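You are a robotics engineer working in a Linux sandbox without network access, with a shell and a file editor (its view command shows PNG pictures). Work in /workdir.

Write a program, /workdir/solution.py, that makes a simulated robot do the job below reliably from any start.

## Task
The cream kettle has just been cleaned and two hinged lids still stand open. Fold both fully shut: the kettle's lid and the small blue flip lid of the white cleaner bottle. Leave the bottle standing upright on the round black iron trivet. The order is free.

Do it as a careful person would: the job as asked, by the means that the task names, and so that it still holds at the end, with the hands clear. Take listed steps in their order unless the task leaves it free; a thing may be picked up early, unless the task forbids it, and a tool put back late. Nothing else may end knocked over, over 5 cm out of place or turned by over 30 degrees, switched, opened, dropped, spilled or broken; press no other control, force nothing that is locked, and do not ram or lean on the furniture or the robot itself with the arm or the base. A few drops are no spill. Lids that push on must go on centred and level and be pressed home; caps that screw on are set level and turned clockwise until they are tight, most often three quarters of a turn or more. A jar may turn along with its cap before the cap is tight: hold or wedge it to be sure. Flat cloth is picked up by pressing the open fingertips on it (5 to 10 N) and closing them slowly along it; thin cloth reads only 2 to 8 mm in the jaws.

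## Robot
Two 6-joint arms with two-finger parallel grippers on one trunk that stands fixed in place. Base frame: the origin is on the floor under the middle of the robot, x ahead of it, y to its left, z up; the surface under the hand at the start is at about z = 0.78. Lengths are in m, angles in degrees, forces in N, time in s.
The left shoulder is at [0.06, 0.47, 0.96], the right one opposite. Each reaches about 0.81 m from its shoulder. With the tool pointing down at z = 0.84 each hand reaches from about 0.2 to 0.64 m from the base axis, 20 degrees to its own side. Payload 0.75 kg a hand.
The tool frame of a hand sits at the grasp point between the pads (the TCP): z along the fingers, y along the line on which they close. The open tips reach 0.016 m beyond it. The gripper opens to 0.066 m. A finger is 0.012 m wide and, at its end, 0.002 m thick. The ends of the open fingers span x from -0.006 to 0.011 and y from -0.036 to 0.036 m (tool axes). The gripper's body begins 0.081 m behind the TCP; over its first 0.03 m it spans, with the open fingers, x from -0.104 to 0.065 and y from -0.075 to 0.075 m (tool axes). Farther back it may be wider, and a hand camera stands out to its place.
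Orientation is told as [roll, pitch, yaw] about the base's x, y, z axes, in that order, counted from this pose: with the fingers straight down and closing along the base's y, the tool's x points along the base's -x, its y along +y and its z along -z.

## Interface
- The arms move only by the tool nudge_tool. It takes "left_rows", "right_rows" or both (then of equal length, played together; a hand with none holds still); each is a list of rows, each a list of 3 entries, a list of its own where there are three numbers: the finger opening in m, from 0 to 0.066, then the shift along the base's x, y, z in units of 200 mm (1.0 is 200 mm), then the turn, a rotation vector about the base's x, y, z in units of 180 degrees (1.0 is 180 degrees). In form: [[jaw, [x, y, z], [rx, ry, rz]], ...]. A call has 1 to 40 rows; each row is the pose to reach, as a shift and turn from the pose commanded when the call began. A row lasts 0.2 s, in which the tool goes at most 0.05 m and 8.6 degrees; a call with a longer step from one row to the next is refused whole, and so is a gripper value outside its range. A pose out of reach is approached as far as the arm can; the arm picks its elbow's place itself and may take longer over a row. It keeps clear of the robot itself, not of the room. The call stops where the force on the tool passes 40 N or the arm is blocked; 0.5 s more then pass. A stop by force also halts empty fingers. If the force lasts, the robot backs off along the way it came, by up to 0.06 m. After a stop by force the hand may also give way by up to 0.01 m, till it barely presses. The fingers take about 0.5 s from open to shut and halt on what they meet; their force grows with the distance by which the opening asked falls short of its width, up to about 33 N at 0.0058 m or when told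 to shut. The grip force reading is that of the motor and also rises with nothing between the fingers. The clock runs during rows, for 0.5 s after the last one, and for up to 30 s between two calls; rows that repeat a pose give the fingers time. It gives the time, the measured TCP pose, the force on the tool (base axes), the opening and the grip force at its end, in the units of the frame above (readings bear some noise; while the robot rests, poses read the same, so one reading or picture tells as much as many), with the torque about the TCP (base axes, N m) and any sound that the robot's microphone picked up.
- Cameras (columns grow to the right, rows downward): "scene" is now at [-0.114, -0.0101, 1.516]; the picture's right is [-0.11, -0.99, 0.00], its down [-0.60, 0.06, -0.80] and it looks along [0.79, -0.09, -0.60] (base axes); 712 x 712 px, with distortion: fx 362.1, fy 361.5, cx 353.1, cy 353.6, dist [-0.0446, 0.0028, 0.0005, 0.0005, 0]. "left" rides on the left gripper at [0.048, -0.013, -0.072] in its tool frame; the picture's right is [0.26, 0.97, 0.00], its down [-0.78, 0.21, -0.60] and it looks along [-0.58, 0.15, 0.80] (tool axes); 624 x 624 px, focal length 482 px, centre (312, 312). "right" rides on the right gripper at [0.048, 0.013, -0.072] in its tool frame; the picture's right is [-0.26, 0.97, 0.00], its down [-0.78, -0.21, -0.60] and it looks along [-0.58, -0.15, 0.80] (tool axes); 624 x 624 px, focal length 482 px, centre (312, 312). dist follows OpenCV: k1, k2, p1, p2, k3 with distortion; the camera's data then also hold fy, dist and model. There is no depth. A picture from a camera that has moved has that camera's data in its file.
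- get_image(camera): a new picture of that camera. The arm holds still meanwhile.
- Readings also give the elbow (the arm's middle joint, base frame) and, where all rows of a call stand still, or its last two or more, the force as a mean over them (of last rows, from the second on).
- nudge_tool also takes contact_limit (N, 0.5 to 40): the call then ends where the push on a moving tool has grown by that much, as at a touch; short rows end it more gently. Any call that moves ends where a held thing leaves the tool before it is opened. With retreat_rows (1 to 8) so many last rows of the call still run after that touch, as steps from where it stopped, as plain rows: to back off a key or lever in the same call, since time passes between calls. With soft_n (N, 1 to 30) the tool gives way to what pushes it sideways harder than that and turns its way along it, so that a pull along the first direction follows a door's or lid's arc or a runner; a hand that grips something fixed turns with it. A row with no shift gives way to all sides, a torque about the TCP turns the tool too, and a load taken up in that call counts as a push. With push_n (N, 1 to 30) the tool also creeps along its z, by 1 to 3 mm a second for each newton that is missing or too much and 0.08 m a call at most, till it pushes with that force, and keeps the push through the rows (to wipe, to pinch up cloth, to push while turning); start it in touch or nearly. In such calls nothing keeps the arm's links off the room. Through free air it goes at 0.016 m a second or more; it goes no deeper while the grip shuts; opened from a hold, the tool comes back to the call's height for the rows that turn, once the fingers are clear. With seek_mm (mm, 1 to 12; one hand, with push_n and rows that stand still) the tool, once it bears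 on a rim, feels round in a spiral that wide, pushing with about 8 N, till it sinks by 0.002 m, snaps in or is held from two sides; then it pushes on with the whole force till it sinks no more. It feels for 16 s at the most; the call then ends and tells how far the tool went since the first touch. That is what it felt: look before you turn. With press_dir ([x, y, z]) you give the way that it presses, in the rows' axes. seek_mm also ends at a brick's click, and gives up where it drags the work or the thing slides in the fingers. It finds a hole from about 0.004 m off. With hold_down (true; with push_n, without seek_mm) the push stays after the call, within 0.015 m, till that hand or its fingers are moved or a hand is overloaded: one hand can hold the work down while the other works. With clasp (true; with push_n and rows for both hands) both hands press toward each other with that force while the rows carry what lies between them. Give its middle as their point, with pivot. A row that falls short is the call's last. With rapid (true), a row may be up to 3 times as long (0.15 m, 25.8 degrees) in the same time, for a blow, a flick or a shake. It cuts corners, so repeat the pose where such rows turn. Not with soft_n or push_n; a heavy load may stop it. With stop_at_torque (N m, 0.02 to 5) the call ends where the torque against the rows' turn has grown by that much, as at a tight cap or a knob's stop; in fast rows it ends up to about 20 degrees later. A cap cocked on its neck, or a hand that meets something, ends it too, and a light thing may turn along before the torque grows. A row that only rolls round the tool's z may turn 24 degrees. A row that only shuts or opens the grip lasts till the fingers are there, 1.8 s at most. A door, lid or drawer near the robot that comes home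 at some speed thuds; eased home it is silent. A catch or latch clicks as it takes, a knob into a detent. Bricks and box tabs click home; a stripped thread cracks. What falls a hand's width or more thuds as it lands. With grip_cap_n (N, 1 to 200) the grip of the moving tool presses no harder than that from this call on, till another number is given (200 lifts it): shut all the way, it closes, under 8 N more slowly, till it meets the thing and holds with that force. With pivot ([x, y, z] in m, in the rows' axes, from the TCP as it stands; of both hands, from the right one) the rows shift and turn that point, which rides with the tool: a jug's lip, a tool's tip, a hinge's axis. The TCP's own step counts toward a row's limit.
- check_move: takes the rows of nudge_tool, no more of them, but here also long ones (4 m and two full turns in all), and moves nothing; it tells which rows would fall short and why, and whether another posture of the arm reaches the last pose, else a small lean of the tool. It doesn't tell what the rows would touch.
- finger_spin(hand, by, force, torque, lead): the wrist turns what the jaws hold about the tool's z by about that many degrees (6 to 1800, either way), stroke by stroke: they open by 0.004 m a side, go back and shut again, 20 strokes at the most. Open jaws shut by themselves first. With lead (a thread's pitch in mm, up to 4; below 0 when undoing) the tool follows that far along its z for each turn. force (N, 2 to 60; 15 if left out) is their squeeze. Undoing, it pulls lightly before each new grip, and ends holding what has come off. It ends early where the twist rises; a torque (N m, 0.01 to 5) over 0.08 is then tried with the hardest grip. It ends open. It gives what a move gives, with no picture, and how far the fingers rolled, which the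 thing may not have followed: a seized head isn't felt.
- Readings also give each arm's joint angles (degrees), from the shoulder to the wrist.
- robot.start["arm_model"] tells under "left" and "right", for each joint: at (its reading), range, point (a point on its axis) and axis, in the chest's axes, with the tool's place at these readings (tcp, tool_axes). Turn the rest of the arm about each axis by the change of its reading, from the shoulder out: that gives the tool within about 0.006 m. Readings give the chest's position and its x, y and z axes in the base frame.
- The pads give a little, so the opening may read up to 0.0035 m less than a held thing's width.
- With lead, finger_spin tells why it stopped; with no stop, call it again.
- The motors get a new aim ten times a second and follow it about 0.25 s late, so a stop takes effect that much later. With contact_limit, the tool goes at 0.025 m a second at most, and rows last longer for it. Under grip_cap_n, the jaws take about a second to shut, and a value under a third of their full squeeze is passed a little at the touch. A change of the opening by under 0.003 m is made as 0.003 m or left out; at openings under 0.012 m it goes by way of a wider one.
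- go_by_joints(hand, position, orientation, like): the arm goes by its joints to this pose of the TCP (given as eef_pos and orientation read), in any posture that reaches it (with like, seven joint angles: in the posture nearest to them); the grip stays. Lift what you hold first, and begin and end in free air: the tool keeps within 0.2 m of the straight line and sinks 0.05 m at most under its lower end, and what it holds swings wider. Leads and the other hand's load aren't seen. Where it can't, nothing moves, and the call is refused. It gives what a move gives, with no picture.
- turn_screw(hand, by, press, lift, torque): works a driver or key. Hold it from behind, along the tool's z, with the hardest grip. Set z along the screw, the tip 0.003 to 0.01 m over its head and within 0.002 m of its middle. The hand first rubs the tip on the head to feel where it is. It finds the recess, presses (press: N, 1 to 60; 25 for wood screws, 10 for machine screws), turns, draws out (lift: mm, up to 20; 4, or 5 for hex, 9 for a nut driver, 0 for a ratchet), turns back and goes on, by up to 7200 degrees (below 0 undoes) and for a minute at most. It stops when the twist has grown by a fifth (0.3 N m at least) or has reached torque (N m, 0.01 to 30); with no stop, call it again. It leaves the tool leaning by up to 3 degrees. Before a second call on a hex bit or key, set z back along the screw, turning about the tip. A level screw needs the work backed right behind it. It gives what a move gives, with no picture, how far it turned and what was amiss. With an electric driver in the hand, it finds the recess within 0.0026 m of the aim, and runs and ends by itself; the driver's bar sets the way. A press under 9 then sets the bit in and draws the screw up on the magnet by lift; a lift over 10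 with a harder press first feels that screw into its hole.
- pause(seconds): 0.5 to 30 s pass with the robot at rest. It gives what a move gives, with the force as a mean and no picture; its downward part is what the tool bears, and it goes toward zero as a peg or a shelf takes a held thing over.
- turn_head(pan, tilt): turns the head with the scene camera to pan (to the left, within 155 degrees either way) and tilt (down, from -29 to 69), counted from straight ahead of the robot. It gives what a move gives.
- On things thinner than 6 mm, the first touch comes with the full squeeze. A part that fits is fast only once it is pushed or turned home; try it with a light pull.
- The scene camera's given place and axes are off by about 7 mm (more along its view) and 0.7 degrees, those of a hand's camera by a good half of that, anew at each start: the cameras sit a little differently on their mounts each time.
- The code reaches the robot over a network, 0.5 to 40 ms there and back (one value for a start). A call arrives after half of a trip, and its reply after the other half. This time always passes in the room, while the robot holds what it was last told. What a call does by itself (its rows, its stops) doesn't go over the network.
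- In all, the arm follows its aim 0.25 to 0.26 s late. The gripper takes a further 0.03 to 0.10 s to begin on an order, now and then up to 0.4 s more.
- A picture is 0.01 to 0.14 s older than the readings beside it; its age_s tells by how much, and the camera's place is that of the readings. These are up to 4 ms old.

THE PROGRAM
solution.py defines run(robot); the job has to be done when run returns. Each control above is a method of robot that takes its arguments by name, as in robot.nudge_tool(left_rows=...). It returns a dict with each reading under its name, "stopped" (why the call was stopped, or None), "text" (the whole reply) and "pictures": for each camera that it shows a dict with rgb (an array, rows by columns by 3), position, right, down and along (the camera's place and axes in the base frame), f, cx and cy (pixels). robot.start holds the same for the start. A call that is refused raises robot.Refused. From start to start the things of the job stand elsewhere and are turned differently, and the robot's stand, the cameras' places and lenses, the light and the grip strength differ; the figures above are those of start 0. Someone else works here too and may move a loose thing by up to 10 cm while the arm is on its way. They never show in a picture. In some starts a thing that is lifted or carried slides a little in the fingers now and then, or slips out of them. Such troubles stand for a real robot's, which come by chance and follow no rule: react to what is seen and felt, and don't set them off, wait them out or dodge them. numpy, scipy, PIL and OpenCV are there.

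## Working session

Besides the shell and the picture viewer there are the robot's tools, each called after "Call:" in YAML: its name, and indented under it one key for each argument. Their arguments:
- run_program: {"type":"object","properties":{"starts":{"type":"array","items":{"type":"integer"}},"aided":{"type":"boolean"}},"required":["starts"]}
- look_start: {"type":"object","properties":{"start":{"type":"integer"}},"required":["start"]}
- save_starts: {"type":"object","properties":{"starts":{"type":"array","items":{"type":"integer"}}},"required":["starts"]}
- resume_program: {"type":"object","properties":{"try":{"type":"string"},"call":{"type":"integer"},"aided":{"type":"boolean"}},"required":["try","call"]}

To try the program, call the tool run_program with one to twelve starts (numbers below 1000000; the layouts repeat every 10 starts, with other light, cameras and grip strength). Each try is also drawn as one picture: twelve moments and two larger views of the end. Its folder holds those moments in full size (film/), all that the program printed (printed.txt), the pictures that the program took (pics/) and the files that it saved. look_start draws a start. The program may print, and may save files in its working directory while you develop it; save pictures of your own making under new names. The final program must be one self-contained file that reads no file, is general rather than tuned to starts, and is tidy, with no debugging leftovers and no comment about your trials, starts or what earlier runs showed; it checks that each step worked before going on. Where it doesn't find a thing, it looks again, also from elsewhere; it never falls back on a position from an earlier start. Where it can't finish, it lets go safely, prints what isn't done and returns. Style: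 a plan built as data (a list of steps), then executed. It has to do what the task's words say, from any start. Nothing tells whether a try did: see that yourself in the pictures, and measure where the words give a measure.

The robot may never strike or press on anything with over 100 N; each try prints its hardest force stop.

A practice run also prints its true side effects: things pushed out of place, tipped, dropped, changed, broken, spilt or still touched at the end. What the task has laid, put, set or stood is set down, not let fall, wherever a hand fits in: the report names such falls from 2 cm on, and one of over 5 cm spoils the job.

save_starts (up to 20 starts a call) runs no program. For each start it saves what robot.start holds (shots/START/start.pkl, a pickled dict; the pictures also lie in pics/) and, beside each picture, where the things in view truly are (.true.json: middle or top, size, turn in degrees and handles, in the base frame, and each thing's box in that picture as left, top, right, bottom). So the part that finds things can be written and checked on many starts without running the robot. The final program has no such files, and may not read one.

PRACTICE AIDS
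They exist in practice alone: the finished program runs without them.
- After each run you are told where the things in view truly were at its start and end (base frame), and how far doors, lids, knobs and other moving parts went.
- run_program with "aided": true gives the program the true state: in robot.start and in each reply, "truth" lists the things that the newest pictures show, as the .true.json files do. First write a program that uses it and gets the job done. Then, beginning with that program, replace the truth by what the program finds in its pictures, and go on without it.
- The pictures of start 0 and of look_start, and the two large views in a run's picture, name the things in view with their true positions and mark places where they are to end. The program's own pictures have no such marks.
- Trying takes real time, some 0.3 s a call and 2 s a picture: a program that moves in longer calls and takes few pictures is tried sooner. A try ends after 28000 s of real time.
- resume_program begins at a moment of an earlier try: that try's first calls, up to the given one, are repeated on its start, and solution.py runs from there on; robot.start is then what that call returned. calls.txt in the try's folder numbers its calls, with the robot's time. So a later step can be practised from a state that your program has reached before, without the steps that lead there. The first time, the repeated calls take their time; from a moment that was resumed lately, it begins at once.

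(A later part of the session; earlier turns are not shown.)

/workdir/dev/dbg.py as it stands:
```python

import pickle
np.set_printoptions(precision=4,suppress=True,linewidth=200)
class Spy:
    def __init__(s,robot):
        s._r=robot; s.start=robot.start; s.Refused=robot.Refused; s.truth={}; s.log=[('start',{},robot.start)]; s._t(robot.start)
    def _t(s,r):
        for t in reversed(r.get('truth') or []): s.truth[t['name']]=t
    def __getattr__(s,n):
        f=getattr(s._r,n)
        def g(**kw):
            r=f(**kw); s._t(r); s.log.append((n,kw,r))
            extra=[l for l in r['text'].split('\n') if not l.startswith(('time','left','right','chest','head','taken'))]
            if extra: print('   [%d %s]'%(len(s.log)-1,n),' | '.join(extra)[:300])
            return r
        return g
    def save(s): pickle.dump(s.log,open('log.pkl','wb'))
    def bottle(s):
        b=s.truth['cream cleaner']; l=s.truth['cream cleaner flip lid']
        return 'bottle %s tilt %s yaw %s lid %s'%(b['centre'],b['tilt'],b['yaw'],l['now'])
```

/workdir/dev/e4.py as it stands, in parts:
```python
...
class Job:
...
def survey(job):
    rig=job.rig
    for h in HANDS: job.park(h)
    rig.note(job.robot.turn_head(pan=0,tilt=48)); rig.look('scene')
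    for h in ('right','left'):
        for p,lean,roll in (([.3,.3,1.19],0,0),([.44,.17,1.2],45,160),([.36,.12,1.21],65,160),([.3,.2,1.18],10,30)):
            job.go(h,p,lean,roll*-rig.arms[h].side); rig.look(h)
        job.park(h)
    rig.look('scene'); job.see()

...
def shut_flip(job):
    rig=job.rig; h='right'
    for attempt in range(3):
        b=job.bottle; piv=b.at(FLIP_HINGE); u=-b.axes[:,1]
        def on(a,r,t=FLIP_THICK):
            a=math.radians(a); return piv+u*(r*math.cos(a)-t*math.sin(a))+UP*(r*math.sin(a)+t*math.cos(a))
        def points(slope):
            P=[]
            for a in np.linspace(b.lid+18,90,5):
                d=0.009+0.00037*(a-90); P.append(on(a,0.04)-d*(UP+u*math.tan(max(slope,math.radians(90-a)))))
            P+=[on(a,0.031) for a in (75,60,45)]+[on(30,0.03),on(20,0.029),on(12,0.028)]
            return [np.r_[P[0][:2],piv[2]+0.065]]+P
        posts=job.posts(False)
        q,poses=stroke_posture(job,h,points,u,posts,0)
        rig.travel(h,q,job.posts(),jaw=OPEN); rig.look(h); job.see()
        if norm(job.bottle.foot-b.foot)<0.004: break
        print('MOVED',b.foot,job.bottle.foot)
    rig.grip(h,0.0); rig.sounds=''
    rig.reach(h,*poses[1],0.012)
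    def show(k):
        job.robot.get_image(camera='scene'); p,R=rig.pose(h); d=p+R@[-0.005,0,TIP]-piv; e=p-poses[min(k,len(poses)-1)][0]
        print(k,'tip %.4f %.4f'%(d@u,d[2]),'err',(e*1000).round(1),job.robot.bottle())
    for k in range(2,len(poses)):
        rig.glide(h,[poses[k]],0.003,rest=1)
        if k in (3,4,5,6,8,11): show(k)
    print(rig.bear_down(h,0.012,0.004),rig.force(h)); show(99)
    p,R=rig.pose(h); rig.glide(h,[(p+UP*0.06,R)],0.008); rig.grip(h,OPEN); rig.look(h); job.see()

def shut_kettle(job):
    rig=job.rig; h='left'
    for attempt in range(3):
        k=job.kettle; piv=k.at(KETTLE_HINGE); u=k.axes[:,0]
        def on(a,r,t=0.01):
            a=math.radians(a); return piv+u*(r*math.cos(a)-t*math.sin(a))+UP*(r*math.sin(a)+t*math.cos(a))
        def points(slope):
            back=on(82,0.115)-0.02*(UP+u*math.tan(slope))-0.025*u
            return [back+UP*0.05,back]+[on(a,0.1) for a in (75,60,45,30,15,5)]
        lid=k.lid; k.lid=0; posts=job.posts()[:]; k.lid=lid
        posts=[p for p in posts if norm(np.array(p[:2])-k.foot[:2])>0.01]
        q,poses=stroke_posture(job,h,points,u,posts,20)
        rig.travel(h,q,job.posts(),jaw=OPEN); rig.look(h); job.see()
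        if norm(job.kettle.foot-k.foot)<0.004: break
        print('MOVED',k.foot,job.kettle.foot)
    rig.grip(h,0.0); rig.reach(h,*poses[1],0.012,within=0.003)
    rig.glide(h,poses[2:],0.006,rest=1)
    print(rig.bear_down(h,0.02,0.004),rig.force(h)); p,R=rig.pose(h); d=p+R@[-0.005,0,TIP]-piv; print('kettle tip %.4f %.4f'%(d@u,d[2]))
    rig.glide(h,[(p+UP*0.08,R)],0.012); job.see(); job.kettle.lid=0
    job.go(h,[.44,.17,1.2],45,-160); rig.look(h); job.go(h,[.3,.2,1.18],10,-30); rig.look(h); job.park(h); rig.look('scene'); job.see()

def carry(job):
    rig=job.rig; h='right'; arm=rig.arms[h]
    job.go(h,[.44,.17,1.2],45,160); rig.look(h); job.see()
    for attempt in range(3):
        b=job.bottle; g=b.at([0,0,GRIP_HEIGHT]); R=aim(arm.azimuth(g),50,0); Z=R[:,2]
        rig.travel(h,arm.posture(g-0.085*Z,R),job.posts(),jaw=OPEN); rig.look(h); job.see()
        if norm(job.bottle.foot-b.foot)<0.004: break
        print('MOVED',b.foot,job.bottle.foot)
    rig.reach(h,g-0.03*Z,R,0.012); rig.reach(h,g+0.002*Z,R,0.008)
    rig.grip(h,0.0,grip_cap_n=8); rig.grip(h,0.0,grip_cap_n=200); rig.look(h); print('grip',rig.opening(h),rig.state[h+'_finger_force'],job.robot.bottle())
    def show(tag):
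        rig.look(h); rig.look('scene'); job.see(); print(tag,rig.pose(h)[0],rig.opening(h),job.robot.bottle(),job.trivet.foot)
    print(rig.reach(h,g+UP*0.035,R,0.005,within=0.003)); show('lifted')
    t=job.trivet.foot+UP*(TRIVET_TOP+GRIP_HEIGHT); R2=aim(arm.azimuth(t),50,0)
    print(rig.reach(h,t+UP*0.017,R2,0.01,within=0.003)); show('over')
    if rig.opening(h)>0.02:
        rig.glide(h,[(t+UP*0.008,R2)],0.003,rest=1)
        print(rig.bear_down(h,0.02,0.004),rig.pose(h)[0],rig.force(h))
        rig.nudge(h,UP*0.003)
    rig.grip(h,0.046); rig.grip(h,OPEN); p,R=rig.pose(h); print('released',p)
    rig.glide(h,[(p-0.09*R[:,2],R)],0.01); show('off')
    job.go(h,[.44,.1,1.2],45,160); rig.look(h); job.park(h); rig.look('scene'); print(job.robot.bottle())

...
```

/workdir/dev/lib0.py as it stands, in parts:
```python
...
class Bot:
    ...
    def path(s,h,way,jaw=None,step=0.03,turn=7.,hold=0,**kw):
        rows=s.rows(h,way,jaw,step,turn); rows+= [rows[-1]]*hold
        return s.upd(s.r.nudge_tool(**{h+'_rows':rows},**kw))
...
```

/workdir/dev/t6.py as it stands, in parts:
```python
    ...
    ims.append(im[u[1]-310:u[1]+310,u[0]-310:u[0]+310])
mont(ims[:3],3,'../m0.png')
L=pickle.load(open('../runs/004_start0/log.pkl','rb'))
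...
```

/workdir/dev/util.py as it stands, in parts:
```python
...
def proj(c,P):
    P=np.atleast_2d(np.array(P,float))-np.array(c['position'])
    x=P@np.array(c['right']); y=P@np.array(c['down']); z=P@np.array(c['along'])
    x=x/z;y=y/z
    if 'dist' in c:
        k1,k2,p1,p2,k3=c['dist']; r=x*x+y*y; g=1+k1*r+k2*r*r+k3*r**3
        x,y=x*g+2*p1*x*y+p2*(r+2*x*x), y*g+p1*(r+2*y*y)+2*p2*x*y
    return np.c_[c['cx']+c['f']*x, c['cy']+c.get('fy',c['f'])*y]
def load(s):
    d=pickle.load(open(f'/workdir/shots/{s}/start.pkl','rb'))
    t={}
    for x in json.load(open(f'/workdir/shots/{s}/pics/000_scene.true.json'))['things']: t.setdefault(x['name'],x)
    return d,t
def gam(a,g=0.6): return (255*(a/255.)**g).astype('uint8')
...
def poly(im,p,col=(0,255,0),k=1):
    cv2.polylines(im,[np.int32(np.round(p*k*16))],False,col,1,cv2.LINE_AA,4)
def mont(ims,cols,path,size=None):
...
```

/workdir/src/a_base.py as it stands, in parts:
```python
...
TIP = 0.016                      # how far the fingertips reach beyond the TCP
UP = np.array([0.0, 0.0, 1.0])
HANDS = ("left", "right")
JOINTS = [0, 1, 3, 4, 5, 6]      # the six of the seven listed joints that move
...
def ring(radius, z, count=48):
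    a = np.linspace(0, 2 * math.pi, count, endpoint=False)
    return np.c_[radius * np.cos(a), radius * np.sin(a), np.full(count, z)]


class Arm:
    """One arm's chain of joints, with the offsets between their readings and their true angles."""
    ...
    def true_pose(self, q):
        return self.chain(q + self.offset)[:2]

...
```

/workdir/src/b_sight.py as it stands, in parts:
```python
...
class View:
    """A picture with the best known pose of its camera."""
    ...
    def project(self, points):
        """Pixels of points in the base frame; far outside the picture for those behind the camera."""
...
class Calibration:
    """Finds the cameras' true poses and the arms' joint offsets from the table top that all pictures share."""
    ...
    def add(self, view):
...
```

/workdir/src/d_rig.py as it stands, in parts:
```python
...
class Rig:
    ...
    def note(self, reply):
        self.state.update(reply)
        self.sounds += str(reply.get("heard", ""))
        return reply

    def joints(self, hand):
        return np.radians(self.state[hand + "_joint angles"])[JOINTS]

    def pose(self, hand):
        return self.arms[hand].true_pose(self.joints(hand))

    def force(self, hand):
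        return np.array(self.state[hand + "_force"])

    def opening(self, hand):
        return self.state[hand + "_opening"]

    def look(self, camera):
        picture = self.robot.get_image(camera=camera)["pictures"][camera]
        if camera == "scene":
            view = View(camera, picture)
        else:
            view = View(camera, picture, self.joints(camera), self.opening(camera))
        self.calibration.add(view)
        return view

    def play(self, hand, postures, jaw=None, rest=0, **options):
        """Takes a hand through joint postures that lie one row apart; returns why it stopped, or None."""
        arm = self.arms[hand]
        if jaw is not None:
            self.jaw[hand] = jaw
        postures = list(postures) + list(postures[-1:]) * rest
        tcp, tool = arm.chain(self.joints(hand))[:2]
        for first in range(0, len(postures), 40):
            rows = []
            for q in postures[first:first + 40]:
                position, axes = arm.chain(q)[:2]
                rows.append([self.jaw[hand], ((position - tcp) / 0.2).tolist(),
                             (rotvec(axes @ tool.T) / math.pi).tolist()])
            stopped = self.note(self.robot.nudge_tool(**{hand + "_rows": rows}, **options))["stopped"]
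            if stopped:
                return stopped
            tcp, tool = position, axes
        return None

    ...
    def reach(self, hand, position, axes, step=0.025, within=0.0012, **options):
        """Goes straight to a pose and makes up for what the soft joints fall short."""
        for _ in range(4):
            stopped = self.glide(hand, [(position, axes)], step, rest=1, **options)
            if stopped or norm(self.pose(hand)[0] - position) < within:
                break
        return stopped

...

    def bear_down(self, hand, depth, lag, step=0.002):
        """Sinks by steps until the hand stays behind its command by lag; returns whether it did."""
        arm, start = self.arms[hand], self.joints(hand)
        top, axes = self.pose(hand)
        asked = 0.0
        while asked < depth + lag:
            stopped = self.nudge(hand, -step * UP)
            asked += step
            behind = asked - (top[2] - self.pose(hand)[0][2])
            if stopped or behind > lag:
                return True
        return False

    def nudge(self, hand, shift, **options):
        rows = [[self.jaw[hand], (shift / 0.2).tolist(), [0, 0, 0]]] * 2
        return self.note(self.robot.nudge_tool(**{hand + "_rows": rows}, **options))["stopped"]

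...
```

```bash
cd /workdir/dev; cat > replay.py <<'E'
import pickle,sys,os,glob
SRC=['a_base','b_sight']
exec(''.join(open('/workdir/src/%s.py'%n).read() for n in SRC))
np.set_printoptions(precision=4,suppress=True,linewidth=200)
def replay(run):
    """calibrated views of a logged try, each with the truth of its moment"""
    cache='/workdir/runs/%s/views.pkl'%run
    L=pickle.load(open('/workdir/runs/%s/log.pkl'%run,'rb'))
    st=dict(L[0][2]); arms={h:Arm(h,st) for h in HANDS}
    if os.path.exists(cache):
        D,off=pickle.load(open(cache,'rb')); V=[]
        for d in D:
            c=d['camera']; v=View(c,L[d['call']][2]['pictures'][c]); v.__dict__.update(d); V.append(v)
        for h in HANDS: arms[h].offset=off[h]
        return L,V,arms
    cal=Calibration(arms); V=[]; truth={}
    for i,(n,k,r) in enumerate(L):
        st.update(r)
        for t in reversed(r.get('truth') or []): truth[t['name']]=t
        if n=='get_image':
            c=k['camera']; p=r['pictures'][c]
            v=View(c,p) if c=='scene' else View(c,p,np.radians(st[c+'_joint angles'])[JOINTS],st[c+'_opening'])
            v.call=i; v.truth=dict(truth); cal.add(v); V.append(v)
    keep=('camera','q','opening','position','axes','call','truth','links','slack')
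    pickle.dump(([{k:getattr(v,k) for k in keep} for v in V],{h:arms[h].offset for h in HANDS}),open(cache,'wb'))
    print(run,'errors',np.degrees(cal.errors[:6]).round(1),(cal.errors[6:9]*1e3).round(1),np.degrees(cal.errors[12:18]).round(1),(cal.errors[18:21]*1e3).round(1))
    return L,V,arms
from util import gam,poly,mont
def crop(v,p,half,size,draw=(),g=0.55):
    c=v.project(np.array([p]))[0]; r=half*v.f/max((np.array(p)-v.position)@v.axes[:,2],0.03); k=size/(2*r)
    M=np.array([[k,0,size/2-k*c[0]],[0,k,size/2-k*c[1]]])
    im=cv2.warpAffine(gam(v.rgb,g),M,(size,size),flags=cv2.INTER_CUBIC)
    for d in draw: poly(im,np.clip(v.project(d)*k+M[:,2],-5000,5000))
    return im
E
cat > t7.py <<'E'
exec(open('replay.py').read())
L,V,arms=replay('005_start0')
piv=np.array([.47,.168,.979])
for i,(n,k,r) in enumerate(L[:45]):
    if n=='nudge_tool' and 'left_rows' in k and i>22:
        p,R=arms['left'].true_pose(np.radians(r['left_joint angles'])[JOINTS]); print(i,len(k['left_rows']),p+R@[-.005,0,TIP]-piv,r['left_force'],r['left_joint angles'])
print([(v.call,v.camera,v.links) for v in V])
def lid(a):
    a=math.radians(a); e=np.array([0,math.cos(a),math.sin(a)]); n=np.array([0,-math.sin(a),math.cos(a)])
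    t=np.linspace(0,2*np.pi,50); return piv+np.outer(0.062+0.06*np.cos(t),e)+np.outer(0.06*np.sin(t),[1,0,0])
W=[v for v in V if v.camera=='left']
ims=[crop(v,[.47,.2,1.0],0.13,600,[lid(82),ring(.06,.976)+[.47,.23,0],ring(.078,.79)+[.47,.23,0]],0.4) for v in W[:6]]
mont(ims,3,'../m0.png')
E
python3 t7.py
```

```text
005_start0 errors [-1.  -0.8  0.7  2.5 -1.2 -1.1] [ 6.2 -0.9 -4.2] [-1.5 -0.4  0.2  4.3 -0.7  1.1] [-2.1 -0.   5.9]
24 16 [-0.0041 -0.0218  0.1426] [-17.7, 17.0, -15.0] [41.7, 26.4, 0.0, 39.6, -6.6, 97.8, 129.3]
26 3 [-0.0034 -0.0224  0.1419] [-9.8, 9.4, -6.9] [41.7, 26.5, 0.0, 39.6, -6.6, 97.6, 129.3]
27 5 [ 0.0034 -0.0283  0.0819] [19.4, -18.4, 10.1] [41.5, 23.1, 0.0, 57.2, -6.1, 82.8, 130.0]
28 3 [ 0.0014 -0.025   0.0959] [15.0, -14.4, 5.2] [41.4, 21.5, 0.0, 57.3, -6.2, 82.9, 130.1]
29 32 [-0.0021  0.1056  0.03  ] [14.3, -8.1, 3.9] [26.2, 5.2, 0.0, 93.1, 0.1, 62.6, 114.3]
30 2 [-0.0016  0.1054  0.0305] [11.3, -6.2, 5.2] [26.2, 5.1, 0.0, 93.2, 0.1, 62.3, 114.3]
31 2 [-0.0023  0.1066  0.0271] [13.1, -6.7, 4.6] [26.1, 5.1, 0.0, 93.8, 0.1, 61.9, 114.2]
32 2 [-0.0022  0.1066  0.0257] [12.6, -6.2, 5.3] [26.1, 5.1, 0.0, 94.1, 0.1, 61.5, 114.2]
33 2 [-0.0024  0.1067  0.0242] [12.8, -6.7, 4.1] [26.1, 5.1, 0.0, 94.4, 0.1, 61.2, 114.2]
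34 2 [-0.002   0.1059  0.0225] [13.2, -7.0, 4.8] [26.1, 5.1, 0.0, 94.8, 0.3, 60.5, 114.2]
35 2 [-0.0024  0.1058  0.0218] [11.9, -6.3, 3.9] [26.1, 5.0, 0.0, 95.1, 0.4, 60.2, 114.2]
36 2 [-0.0027  0.1059  0.0202] [9.8, -6.3, 5.1] [26.1, 5.0, 0.0, 95.4, 0.4, 59.9, 114.2]
37 7 [-0.0017  0.1063  0.0908] [-2.8, 0.4, -9.8] [26.0, 5.0, 0.0, 81.6, 0.1, 74.7, 114.7]
38 8 [-0.0178 -0.0005  0.2028] [0.3, 0.8, -8.0] [39.9, 1.1, 0.0, 73.3, -5.3, 63.3, 162.9]
40 22 [-0.168   0.0362  0.2056] [-9.4, 12.0, -16.4] [47.4, 1.3, 0.0, 61.3, 0.5, 111.6, 30.9]
42 11 [-0.1931  0.2798  0.1964] [10.9, -2.7, 10.9] [6.3, -21.0, 0.0, 85.3, -1.9, 117.3, 0.9]
[(4, 'scene', 4079), (6, 'right', 1008), (8, 'right', 750), (10, 'right', 1315), (12, 'right', 963), (15, 'left', 940), (17, 'left', 731), (19, 'left', 1200), (21, 'left', 617), (23, 'scene', 1686), (25, 'left', 260), (39, 'left', 588), (41, 'left', 600), (43, 'scene', 1329), (45, 'right', 600), (53, 'scene', 1200), (55, 'scene', 1350), (57, 'scene', 1950), (59, 'scene', 1650), (62, 'scene', 1650), (66, 'scene', 1200), (73, 'scene', 1350), (76, 'right', 600), (78, 'right', 750), (80, 'right', 0), (89, 'right', 0), (94, 'right', 0), (95, 'scene', 1350), (98, 'right', 0), (99, 'scene', 1200), (112, 'right', 0), (113, 'scene', 1050), (115, 'right', 750), (117, 'scene', 750)]
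```

View /workdir/m0.png

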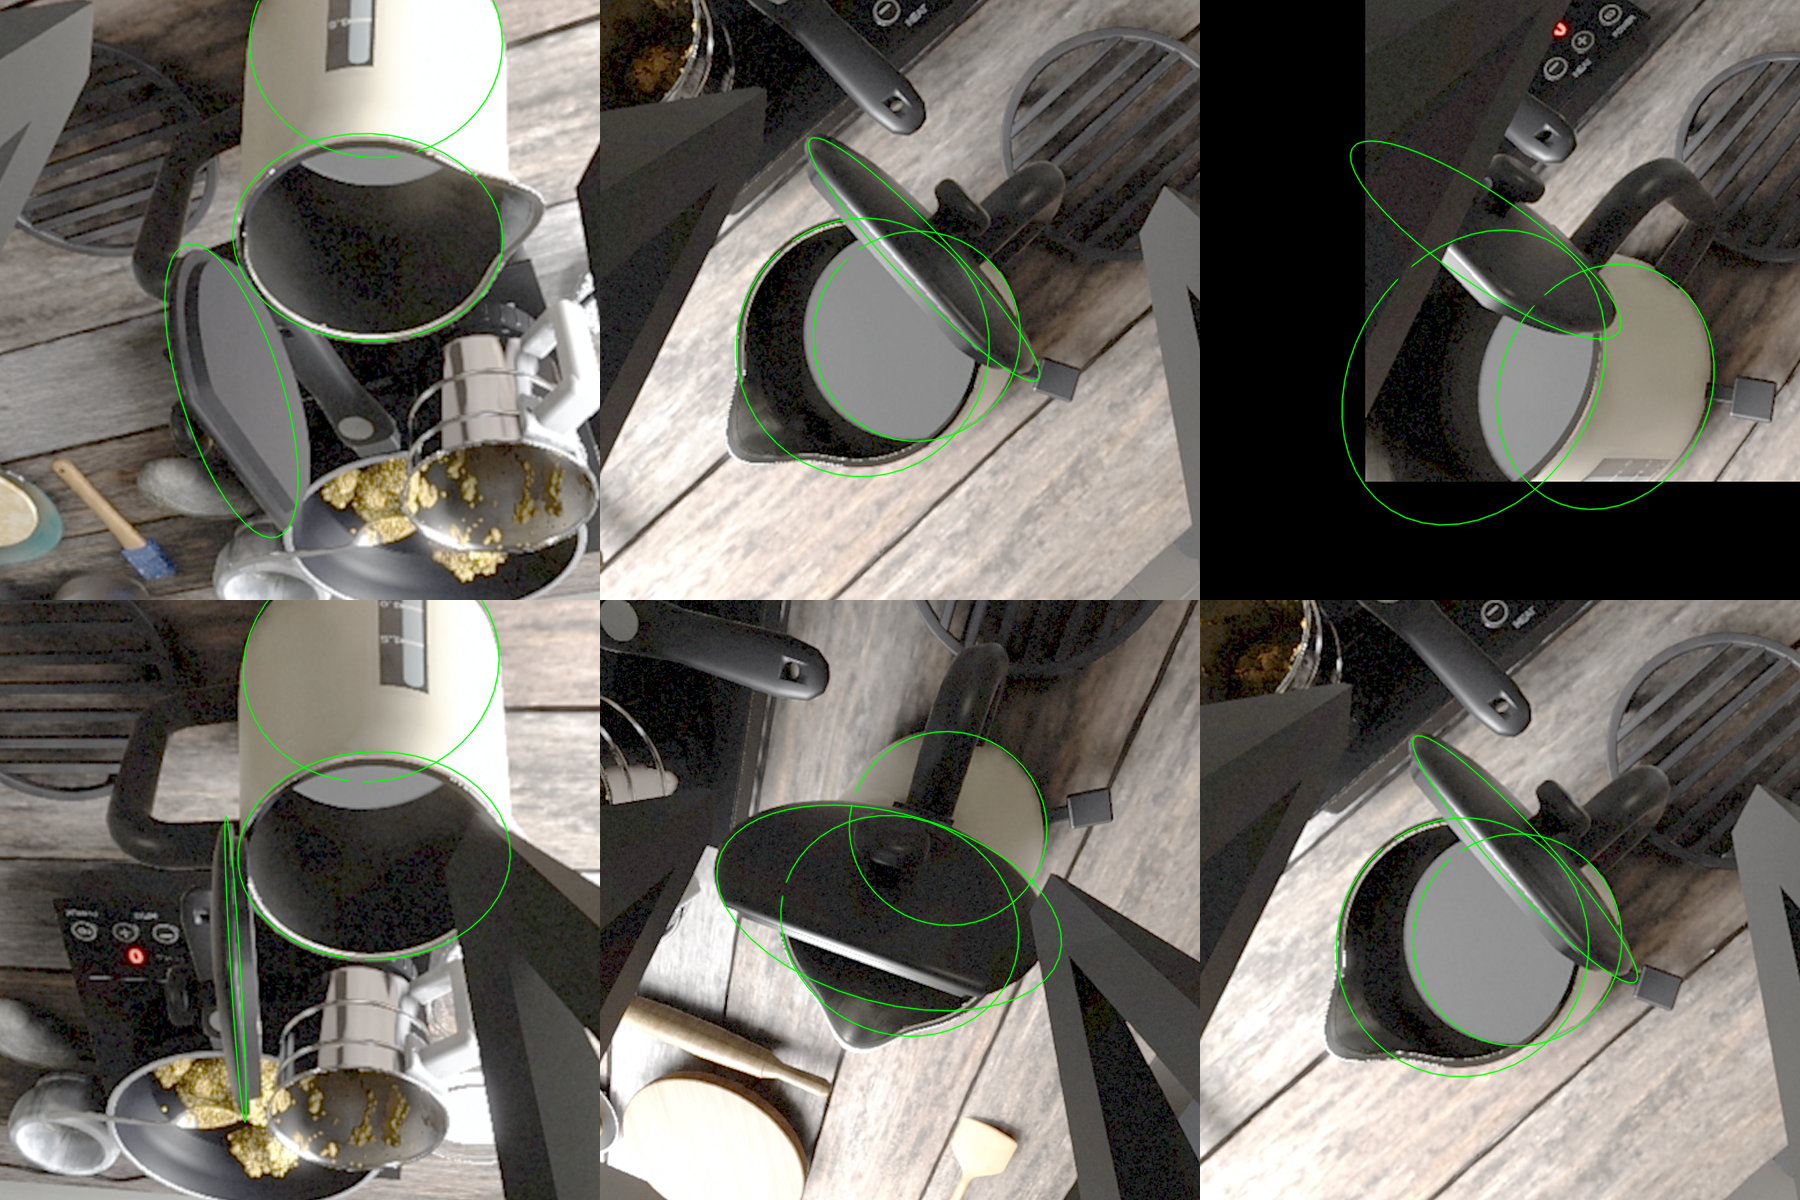

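```bash
cd /workdir/dev; python3 - <<'E'
s=open('../src/d_rig.py').read()
a=s.index('    def bear_down'); b=s.index('    def nudge')
s=s[:a]+'''    def press(self, hand, force, rows=6):
        """Sinks straight down until the hand bears on something with about that force."""
        still = [[self.jaw[hand], [0, 0, 0], [0, 0, 0]]] * rows
        self.note(self.robot.nudge_tool(**{hand + "_rows": still}, push_n=force, press_dir=[0, 0, -1]))

'''+s[b:]
s=s.replace('''        self.jaw[hand] = jaw
        self.note(self.robot.nudge_tool(**{hand + "_rows": [[jaw, [0, 0, 0], [0, 0, 0]]] * 3}, **options))
''','''        self.jaw[hand] = jaw
        self.note(self.robot.nudge_tool(**{hand + "_rows": [[jaw, [0, 0, 0], [0, 0, 0]]] * 5}, **options))
''')
open('../src/d_rig.py','w').write(s)
s=open('e4.py').read()
s=s.replace('''            back=on(82,0.115)-0.02*(UP+u*math.tan(slope))-0.025*u
            return [back+UP*0.05,back]+[on(a,0.1) for a in (75,60,45,30,15,5)]''','''            back=on(82,0.07,0.05+0.01*math.tan(slope))
            return [back+UP*0.06,back]+[on(a,0.072,0.028) for a in (80,65,50,35,20,8)]''')
s=s.replace("print(rig.bear_down(h,0.02,0.004),rig.force(h)); p,R","rig.press(h,3); print(rig.force(h)); p,R")
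s=s.replace("if k in (3,4,5,6,8,11): show(k)","if k in (3,): show(k)")
s=s.replace("print(rig.bear_down(h,0.012,0.004),rig.force(h)); show(99)","rig.press(h,3); print(rig.force(h)); show(99)")
s=s.replace('''        print(rig.bear_down(h,0.02,0.004),rig.pose(h)[0],rig.force(h))
        rig.nudge(h,UP*0.003)
''','''        rig.press(h,2); job.robot.get_image(camera='scene'); print('down',rig.pose(h)[0],rig.force(h),job.robot.bottle())
''')
s=s.replace("print(rig.reach(h,g+UP*0.035,R,0.005,within=0.003));","rig.reach(h,g+UP*0.035,R,0.005,within=0.003);").replace("print(rig.reach(h,t+UP*0.017,R2,0.01,within=0.003));","rig.reach(h,t+UP*0.017,R2,0.01,within=0.003);")
s=s.replace("job.robot.bottle(),job.trivet.foot)","job.robot.bottle())").replace("; print('released',p)","").replace("rig.look('scene'); print(job.robot.bottle())","rig.look('scene')")
open('e4.py','w').write(s)
E
cat ../src/a_base.py ../src/b_sight.py ../src/d_rig.py dbg.py e4.py > ../solution.py
```

```text
(no output)
```

Call:
run_program:
  starts: [2,4,5,6,7,8]
  aided: true

```text
start 2: the program ran to its end; ended at 172 s after 96 calls; force stops 0; side effects: none; picture: runs/006_start2/film.png
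truly, at the start (base frame, m): kettle lid middle [0.471, 0.077, 1.036], turned to 82.0 degrees (shut 0.0, open 82.0); cream cleaner flip lid middle [0.466, -0.327, 1.002], turned to 120.0 degrees (shut 0.0, open 150.0); cream cleaner middle [0.482, -0.297, 0.883], turned 152.0 degrees; trivet top [0.456, -0.131, 0.798], turned 6.0 degrees; wooden spatula middle [0.33, 0.55, 0.786], turned -90.0 degrees; trivet middle [0.456, -0.131, 0.789], turned 6.0 degrees
truly, at the end (base frame, m): kettle lid middle [0.471, 0.126, 0.979], turned to -0.0 degrees (shut 0.0, open 82.0); cream cleaner flip lid middle [0.452, -0.114, 1.008], turned to -0.0 degrees (shut 0.0, open 150.0); cream cleaner middle [0.452, -0.115, 0.901], turned 177.0 degrees; trivet top [0.456, -0.131, 0.798], turned 6.0 degrees; turner middle [0.33, -0.5, 0.79], turned -90.0 degrees; wooden spatula middle [0.33, 0.55, 0.786], turned -90.0 degrees
truly, parts that move: kettle lid turns from 0 (shut) to 82 (open) degrees: 82 at the start, -0 to 82 on the way, -0 at the end; cream cleaner flip lid turns from 0 (shut) to 150 (open) degrees: 120 at the start, -0 to 120 on the way, -0 at the end; hob power key slides from 0 (shut) to 2 (open) mm: -0 at the start, -0 to -0 on the way, -0 at the end; hob plus key slides from 0 (shut) to 2 (open) mm: -0 at the start, -0 to -0 on the way, -0 at the end; hob minus key slides from 0 (shut) to 2 (open) mm: -0 at the start, -0 to -0 on the way, -0 at the end; kettle switch turns from 0 (shut) to 14 (open) degrees: 0 at the start, 0 to 0 on the way, 0 at the end
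stroke cost 22 slope 13 [ 61.  36.  37. -43.  82. 147.]
   [32 nudge_tool] heard: click
[  6.7 -10.6   3.6]
kettle tip 0.0722 0.0368
stroke cost 3 slope 3 [ 14.   5.  83.   6.  86. -53.]
3 tip -0.0245 0.0185 err [-0.1 -0.   3. ] bottle [0.482, -0.297, 0.883] tilt 0 yaw 152.0 lid 117.0
   [59 nudge_tool] heard: click
[ 0.4 -0.6 10.6]
99 tip 0.0269 0.0121 err [ 1.8  0.3 -1.6] bottle [0.482, -0.297, 0.883] tilt 0 yaw 152.0 lid -0.0
grip 0.0437 30.7 bottle [0.482, -0.296, 0.883] tilt 0 yaw 152.0 lid -0.0
lifted [ 0.4851 -0.2948  1.0067] 0.0364 bottle [0.481, -0.289, 0.912] tilt 5 yaw 156.0 lid -0.0
over [ 0.4551 -0.1309  1.0075] 0.036 bottle [0.448, -0.127, 0.913] tilt 5 yaw 177.0 lid -0.0
down [ 0.4569 -0.1268  0.9974] [ 0.5 -0.2  1.3] bottle [0.45, -0.123, 0.903] tilt 5 yaw 177.0 lid -0.0
off [ 0.4094 -0.1702  1.0515] 0.0661 bottle [0.452, -0.115, 0.901] tilt 0 yaw 177.0 lid -0.0

start 4: the program ran to its end; ended at 184 s after 99 calls; force stops 0; side effects: none; picture: runs/006_start4/film.png
truly, at the start (base frame, m): kettle lid middle [0.521, 0.127, 1.036], turned to 82.0 degrees (shut 0.0, open 82.0); cream cleaner flip lid middle [0.394, -0.186, 1.002], turned to 120.0 degrees (shut 0.0, open 150.0); cream cleaner middle [0.366, -0.204, 0.883], turned -57.0 degrees; trivet top [0.52, -0.03, 0.798], turned -90.0 degrees; wooden spatula middle [0.38, 0.6, 0.786], turned -90.0 degrees
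truly, at the end (base frame, m): kettle lid middle [0.521, 0.176, 0.979], turned to -0.0 degrees (shut 0.0, open 82.0); cream cleaner flip lid middle [0.521, -0.023, 1.008], turned to -0.0 degrees (shut 0.0, open 150.0); cream cleaner middle [0.521, -0.023, 0.901], turned -53.0 degrees; trivet top [0.52, -0.03, 0.798], turned -90.0 degrees; turner middle [0.38, -0.45, 0.79], turned -90.0 degrees; wooden spatula middle [0.38, 0.6, 0.786], turned -90.0 degrees
truly, parts that move: kettle lid turns from 0 (shut) to 82 (open) degrees: 82 at the start, -0 to 82 on the way, -0 at the end; cream cleaner flip lid turns from 0 (shut) to 150 (open) degrees: 120 at the start, -0 to 120 on the way, -0 at the end; kettle switch turns from 0 (shut) to 14 (open) degrees: 0 at the start, 0 to 0 on the way, 0 at the end; hob minus key slides from 0 (shut) to 2 (open) mm: -0 at the start, -0 to -0 on the way, -0 at the end; hob plus key slides from 0 (shut) to 2 (open) mm: -0 at the start, -0 to -0 on the way, -0 at the end; hob power key slides from 0 (shut) to 2 (open) mm: -0 at the start, -0 to -0 on the way, -0 at the end
stroke cost 22 slope 13 [ 53.  31.  46. -42.  75. 144.]
   [32 nudge_tool] heard: click
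[ 7.  -9.6  4.1]
kettle tip 0.0707 0.0365
stroke cost 9 slope 3 [  40.   34.   39.    0.  117. -158.]
3 tip -0.0274 0.0207 err [2.7 0.7 5.4] bottle [0.366, -0.204, 0.883] tilt 0 yaw -57.0 lid 120.0
   [59 nudge_tool] heard: click
[16.9 12.4 10.4]
99 tip 0.0257 0.0100 err [ 0.  -0.4 -3.5] bottle [0.366, -0.204, 0.883] tilt 0 yaw -57.0 lid -0.0
grip 0.036 24.0 bottle [0.365, -0.203, 0.883] tilt 1 yaw -57.0 lid -0.0
lifted [ 0.3667 -0.2025  1.0064] 0.0357 bottle [0.364, -0.202, 0.915] tilt 3 yaw -56.0 lid -0.0
over [ 0.52   -0.0298  1.0088] 0.0357 bottle [0.515, -0.029, 0.917] tilt 2 yaw -53.0 lid -0.0
down [ 0.5214 -0.0281  0.9996] [3.6 3.2 1.8] bottle [0.517, -0.026, 0.908] tilt 3 yaw -53.0 lid -0.0
off [ 0.4749 -0.0718  1.0504] 0.0655 bottle [0.521, -0.023, 0.901] tilt 0 yaw -53.0 lid -0.0

start 5: the program ran to its end; ended at 174 s after 94 calls; force stops 0; side effects: cream cleaner tipped; picture: runs/006_start5/film.png
truly, at the start (base frame, m): kettle lid middle [0.471, 0.177, 1.036], turned to 82.0 degrees (shut 0.0, open 82.0); cream cleaner flip lid middle [0.488, -0.168, 1.002], turned to 120.0 degrees (shut 0.0, open 150.0); cream cleaner middle [0.475, -0.137, 0.883], turned -157.0 degrees; trivet top [0.47, 0.02, 0.798], turned -90.0 degrees; wooden spatula middle [0.33, 0.65, 0.786], turned -90.0 degrees; trivet middle [0.47, 0.02, 0.789], turned -90.0 degrees
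truly, at the end (base frame, m): kettle lid middle [0.471, 0.226, 0.979], turned to -0.0 degrees (shut 0.0, open 82.0); cream cleaner flip lid middle [0.424, 0.092, 0.859], turned to 146.2 degrees (shut 0.0, open 150.0); cream cleaner middle [0.423, -0.02, 0.821], turned -180.0 degrees; trivet top [0.47, 0.02, 0.798], turned -90.0 degrees; turner middle [0.33, -0.4, 0.79], turned -90.0 degrees
truly, parts that move: kettle lid turns from 0 (shut) to 82 (open) degrees: 82 at the start, -0 to 82 on the way, -0 at the end; cream cleaner flip lid turns from 0 (shut) to 150 (open) degrees: 120 at the start, 113.9 to 146.2 on the way, 146.2 at the end; hob power key slides from 0 (shut) to 2 (open) mm: -0 at the start, -0 to -0 on the way, -0 at the end; kettle switch turns from 0 (shut) to 14 (open) degrees: 0 at the start, 0 to 0 on the way, 0 at the end; hob minus key slides from 0 (shut) to 2 (open) mm: -0 at the start, -0 to -0 on the way, -0 at the end; hob plus key slides from 0 (shut) to 2 (open) mm: -0 at the start, -0 to -0 on the way, -0 at the end
stroke cost 8 slope 23 [ 41.  28.  37.  -2.  93. 133.]
   [32 nudge_tool] heard: click
[16.6 -9.5  5.1]
kettle tip 0.0674 0.0344
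stroke cost 3 slope 3 [ 28.  42.  25.  10. 111. -84.]
3 tip -0.0249 0.0253 err [-0.2 -0.6  9.9] bottle [0.475, -0.137, 0.883] tilt 0 yaw -157.0 lid 120.0
[26.5 18.1  7.1]
99 tip 0.0261 0.0002 err [ -0.8   0.  -13.4] bottle [0.423, -0.02, 0.821] tilt 90 yaw -180.0 lid 146.2
grip 0.0 0.0 bottle [0.423, -0.02, 0.821] tilt 90 yaw -180.0 lid 146.2
lifted [ 0.4231 -0.0192  0.9453] 0.0 bottle [0.423, -0.02, 0.821] tilt 90 yaw -180.0 lid 146.2
over [0.4691 0.0197 1.0056] 0.0 bottle [0.423, -0.02, 0.821] tilt 90 yaw -180.0 lid 146.2
off [ 0.4273 -0.0279  1.0439] 0.066 bottle [0.423, -0.02, 0.821] tilt 90 yaw -180.0 lid 146.2

start 6: the program ran to its end; ended at 168 s after 92 calls; force stops 0; side effects: none; picture: runs/006_start6/film.png
truly, at the start (base frame, m): kettle lid middle [0.471, 0.077, 1.036], turned to 82.0 degrees (shut 0.0, open 82.0); cream cleaner flip lid middle [0.321, -0.259, 1.002], turned to 120.0 degrees (shut 0.0, open 150.0); cream cleaner middle [0.354, -0.26, 0.883], turned 89.0 degrees; trivet top [0.47, -0.08, 0.798], turned -90.0 degrees; wooden spatula middle [0.33, 0.55, 0.786], turned -90.0 degrees
truly, at the end (base frame, m): kettle lid middle [0.471, 0.127, 0.979], turned to -0.0 degrees (shut 0.0, open 82.0); cream cleaner flip lid middle [0.476, -0.083, 1.008], turned to -0.0 degrees (shut 0.0, open 150.0); cream cleaner middle [0.475, -0.083, 0.901], turned 95.0 degrees; trivet top [0.47, -0.08, 0.798], turned -90.0 degrees; turner middle [0.33, -0.5, 0.79], turned -90.0 degrees; wooden spatula middle [0.33, 0.55, 0.786], turned -90.0 degrees
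truly, parts that move: kettle lid turns from 0 (shut) to 82 (open) degrees: 82 at the start, -0 to 82 on the way, -0 at the end; cream cleaner flip lid turns from 0 (shut) to 150 (open) degrees: 120 at the start, -0 to 120 on the way, -0 at the end; hob power key slides from 0 (shut) to 2 (open) mm: -0 at the start, -0 to -0 on the way, -0 at the end; hob plus key slides from 0 (shut) to 2 (open) mm: -0 at the start, -0 to -0 on the way, -0 at the end; kettle switch turns from 0 (shut) to 14 (open) degrees: 0 at the start, 0 to 0 on the way, 0 at the end; hob minus key slides from 0 (shut) to 2 (open) mm: -0 at the start, -0 to -0 on the way, -0 at the end
stroke cost 26 slope 36 [ 54.  28.  45. -19.  70. 139.]
   [32 nudge_tool] heard: click
[ 10.3 -10.5   3.5]
kettle tip 0.0666 0.0406
stroke cost 3 slope 3 [ 48. -13. 104.  -9.  83.  46.]
3 tip -0.0249 0.0147 err [-0.3  0.2 -0.7] bottle [0.354, -0.26, 0.883] tilt 0 yaw 89.0 lid 113.9
   [57 nudge_tool] heard: click
[ 3.9  3.7 15.4]
99 tip 0.0274 0.0106 err [ 1.6  1.5 -3. ] bottle [0.354, -0.259, 0.883] tilt 0 yaw 89.0 lid -0.0
grip 0.0378 19.6 bottle [0.354, -0.26, 0.883] tilt 0 yaw 88.0 lid -0.0
lifted [ 0.3543 -0.2589  1.0064] 0.0361 bottle [0.353, -0.263, 0.915] tilt 2 yaw 88.0 lid -0.0
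over [ 0.4693 -0.08    1.0078] 0.0358 bottle [0.467, -0.084, 0.916] tilt 2 yaw 96.0 lid -0.0
down [ 0.472  -0.078   1.0004] [-0.4 -1.5  0.7] bottle [0.471, -0.083, 0.908] tilt 2 yaw 96.0 lid -0.0
off [ 0.4251 -0.1211  1.0537] 0.0661 bottle [0.475, -0.083, 0.901] tilt 0 yaw 95.0 lid -0.0

start 7: the program ran to its end; ended at 172 s after 96 calls; force stops 0; side effects: none; picture: runs/006_start7/film.png
truly, at the start (base frame, m): kettle lid middle [0.471, 0.077, 1.036], turned to 82.0 degrees (shut 0.0, open 82.0); cream cleaner flip lid middle [0.408, -0.263, 1.002], turned to 120.0 degrees (shut 0.0, open 150.0); cream cleaner middle [0.441, -0.268, 0.883], turned 82.0 degrees; trivet top [0.47, -0.08, 0.798], turned -90.0 degrees; wooden spatula middle [0.33, 0.55, 0.786], turned -90.0 degrees; trivet middle [0.47, -0.08, 0.789], turned -90.0 degrees
truly, at the end (base frame, m): kettle lid middle [0.471, 0.126, 0.979], turned to -0.0 degrees (shut 0.0, open 82.0); cream cleaner flip lid middle [0.481, -0.08, 1.008], turned to -0.0 degrees (shut 0.0, open 150.0); cream cleaner middle [0.48, -0.08, 0.901], turned 92.0 degrees; trivet top [0.47, -0.08, 0.798], turned -90.0 degrees; turner middle [0.33, -0.5, 0.79], turned -90.0 degrees; wooden spatula middle [0.33, 0.55, 0.786], turned -90.0 degrees
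truly, parts that move: kettle lid turns from 0 (shut) to 82 (open) degrees: 82 at the start, -0 to 82 on the way, -0 at the end; cream cleaner flip lid turns from 0 (shut) to 150 (open) degrees: 120 at the start, -0 to 120 on the way, -0 at the end; hob power key slides from 0 (shut) to 2 (open) mm: -0 at the start, -0 to -0 on the way, -0 at the end; hob plus key slides from 0 (shut) to 2 (open) mm: -0 at the start, -0 to -0 on the way, -0 at the end; hob minus key slides from 0 (shut) to 2 (open) mm: -0 at the start, -0 to -0 on the way, -0 at the end; kettle switch turns from 0 (shut) to 14 (open) degrees: 0 at the start, 0 to 0 on the way, 0 at the end
stroke cost 26 slope 36 [ 54.  28.  45. -17.  68. 138.]
   [32 nudge_tool] heard: click
[  9.5 -10.8   3.9]
kettle tip 0.0692 0.0398
stroke cost 4 slope 3 [35. -1. 91. -5. 83. 44.]
3 tip -0.0247 0.0209 err [-0.2  0.1  5.5] bottle [0.441, -0.268, 0.883] tilt 0 yaw 82.0 lid 119.0
   [59 nudge_tool] heard: click
[3.6 1.9 7.3]
99 tip 0.0287 0.0141 err [2.9 1.1 0.3] bottle [0.442, -0.268, 0.883] tilt 0 yaw 82.0 lid -0.0
grip 0.0421 24.1 bottle [0.441, -0.268, 0.883] tilt 0 yaw 81.0 lid -0.0
lifted [ 0.444  -0.2686  1.0079] 0.0367 bottle [0.445, -0.274, 0.913] tilt 5 yaw 76.0 lid -0.0
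over [ 0.47   -0.08    1.0082] 0.0367 bottle [0.474, -0.084, 0.912] tilt 4 yaw 92.0 lid -0.0
down [ 0.471  -0.0779  1.0008] [1.7 1.  1. ] bottle [0.475, -0.082, 0.905] tilt 5 yaw 92.0 lid -0.0
off [ 0.4259 -0.1207  1.0571] 0.0659 bottle [0.48, -0.08, 0.901] tilt 0 yaw 92.0 lid -0.0

start 8: the program ran to its end; ended at 171 s after 93 calls; force stops 0; side effects: cream cleaner tipped; picture: runs/006_start8/film.png
truly, at the start (base frame, m): kettle lid middle [0.521, 0.177, 1.036], turned to 82.0 degrees (shut 0.0, open 82.0); cream cleaner flip lid middle [0.468, -0.151, 1.002], turned to 120.0 degrees (shut 0.0, open 150.0); cream cleaner middle [0.5, -0.16, 0.883], turned 74.0 degrees; trivet top [0.52, 0.02, 0.798], turned -90.0 degrees; wooden spatula middle [0.38, 0.65, 0.786], turned -90.0 degrees
truly, at the end (base frame, m): kettle lid middle [0.521, 0.226, 0.979], turned to -0.0 degrees (shut 0.0, open 82.0); cream cleaner flip lid middle [0.733, -0.218, 0.837], turned to 122.6 degrees (shut 0.0, open 150.0); cream cleaner middle [0.618, -0.19, 0.803], turned 76.0 degrees; trivet top [0.52, 0.02, 0.798], turned -90.0 degrees; turner middle [0.38, -0.4, 0.79], turned -90.0 degrees
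truly, parts that move: kettle lid turns from 0 (shut) to 82 (open) degrees: 82 at the start, -0 to 82 on the way, -0 at the end; cream cleaner flip lid turns from 0 (shut) to 150 (open) degrees: 120 at the start, 104.1 to 125.2 on the way, 122.6 at the end; kettle switch turns from 0 (shut) to 14 (open) degrees: 0 at the start, 0 to 0 on the way, 0 at the end; hob minus key slides from 0 (shut) to 2 (open) mm: -0 at the start, -0 to -0 on the way, -0 at the end; hob plus key slides from 0 (shut) to 2 (open) mm: -0 at the start, -0 to -0 on the way, -0 at the end; hob power key slides from 0 (shut) to 2 (open) mm: -0 at the start, -0 to -0 on the way, -0 at the end
stroke cost 17 slope 29 [ 40.  28.  41.  -8.  82. 125.]
   [32 nudge_tool] heard: click
[12.4 -7.6  3.5]
kettle tip 0.0681 0.0335
stroke cost 4 slope 3 [ 46.  30.  46. -11. 100.  57.]
3 tip -0.0264 0.0275 err [-2.3 -0.7 12. ] bottle [0.5, -0.16, 0.883] tilt 0 yaw 74.0 lid 120.0
[18.6 15.3  6.8]
99 tip 0.0272 -0.0144 err [  1.8   0.8 -28. ] bottle [0.618, -0.19, 0.803] tilt 90 yaw 76.0 lid 122.6
grip 0.0 0.0 bottle [0.618, -0.19, 0.803] tilt 90 yaw 76.0 lid 122.6
lifted [ 0.6198 -0.1898  0.9268] 0.0 bottle [0.618, -0.19, 0.803] tilt 90 yaw 76.0 lid 122.6
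over [0.5191 0.0197 1.0054] 0.0 bottle [0.618, -0.19, 0.803] tilt 90 yaw 76.0 lid 122.6
off [ 0.4743 -0.0253  1.0421] 0.066 bottle [0.618, -0.19, 0.803] tilt 90 yaw 76.0 lid 122.6
```

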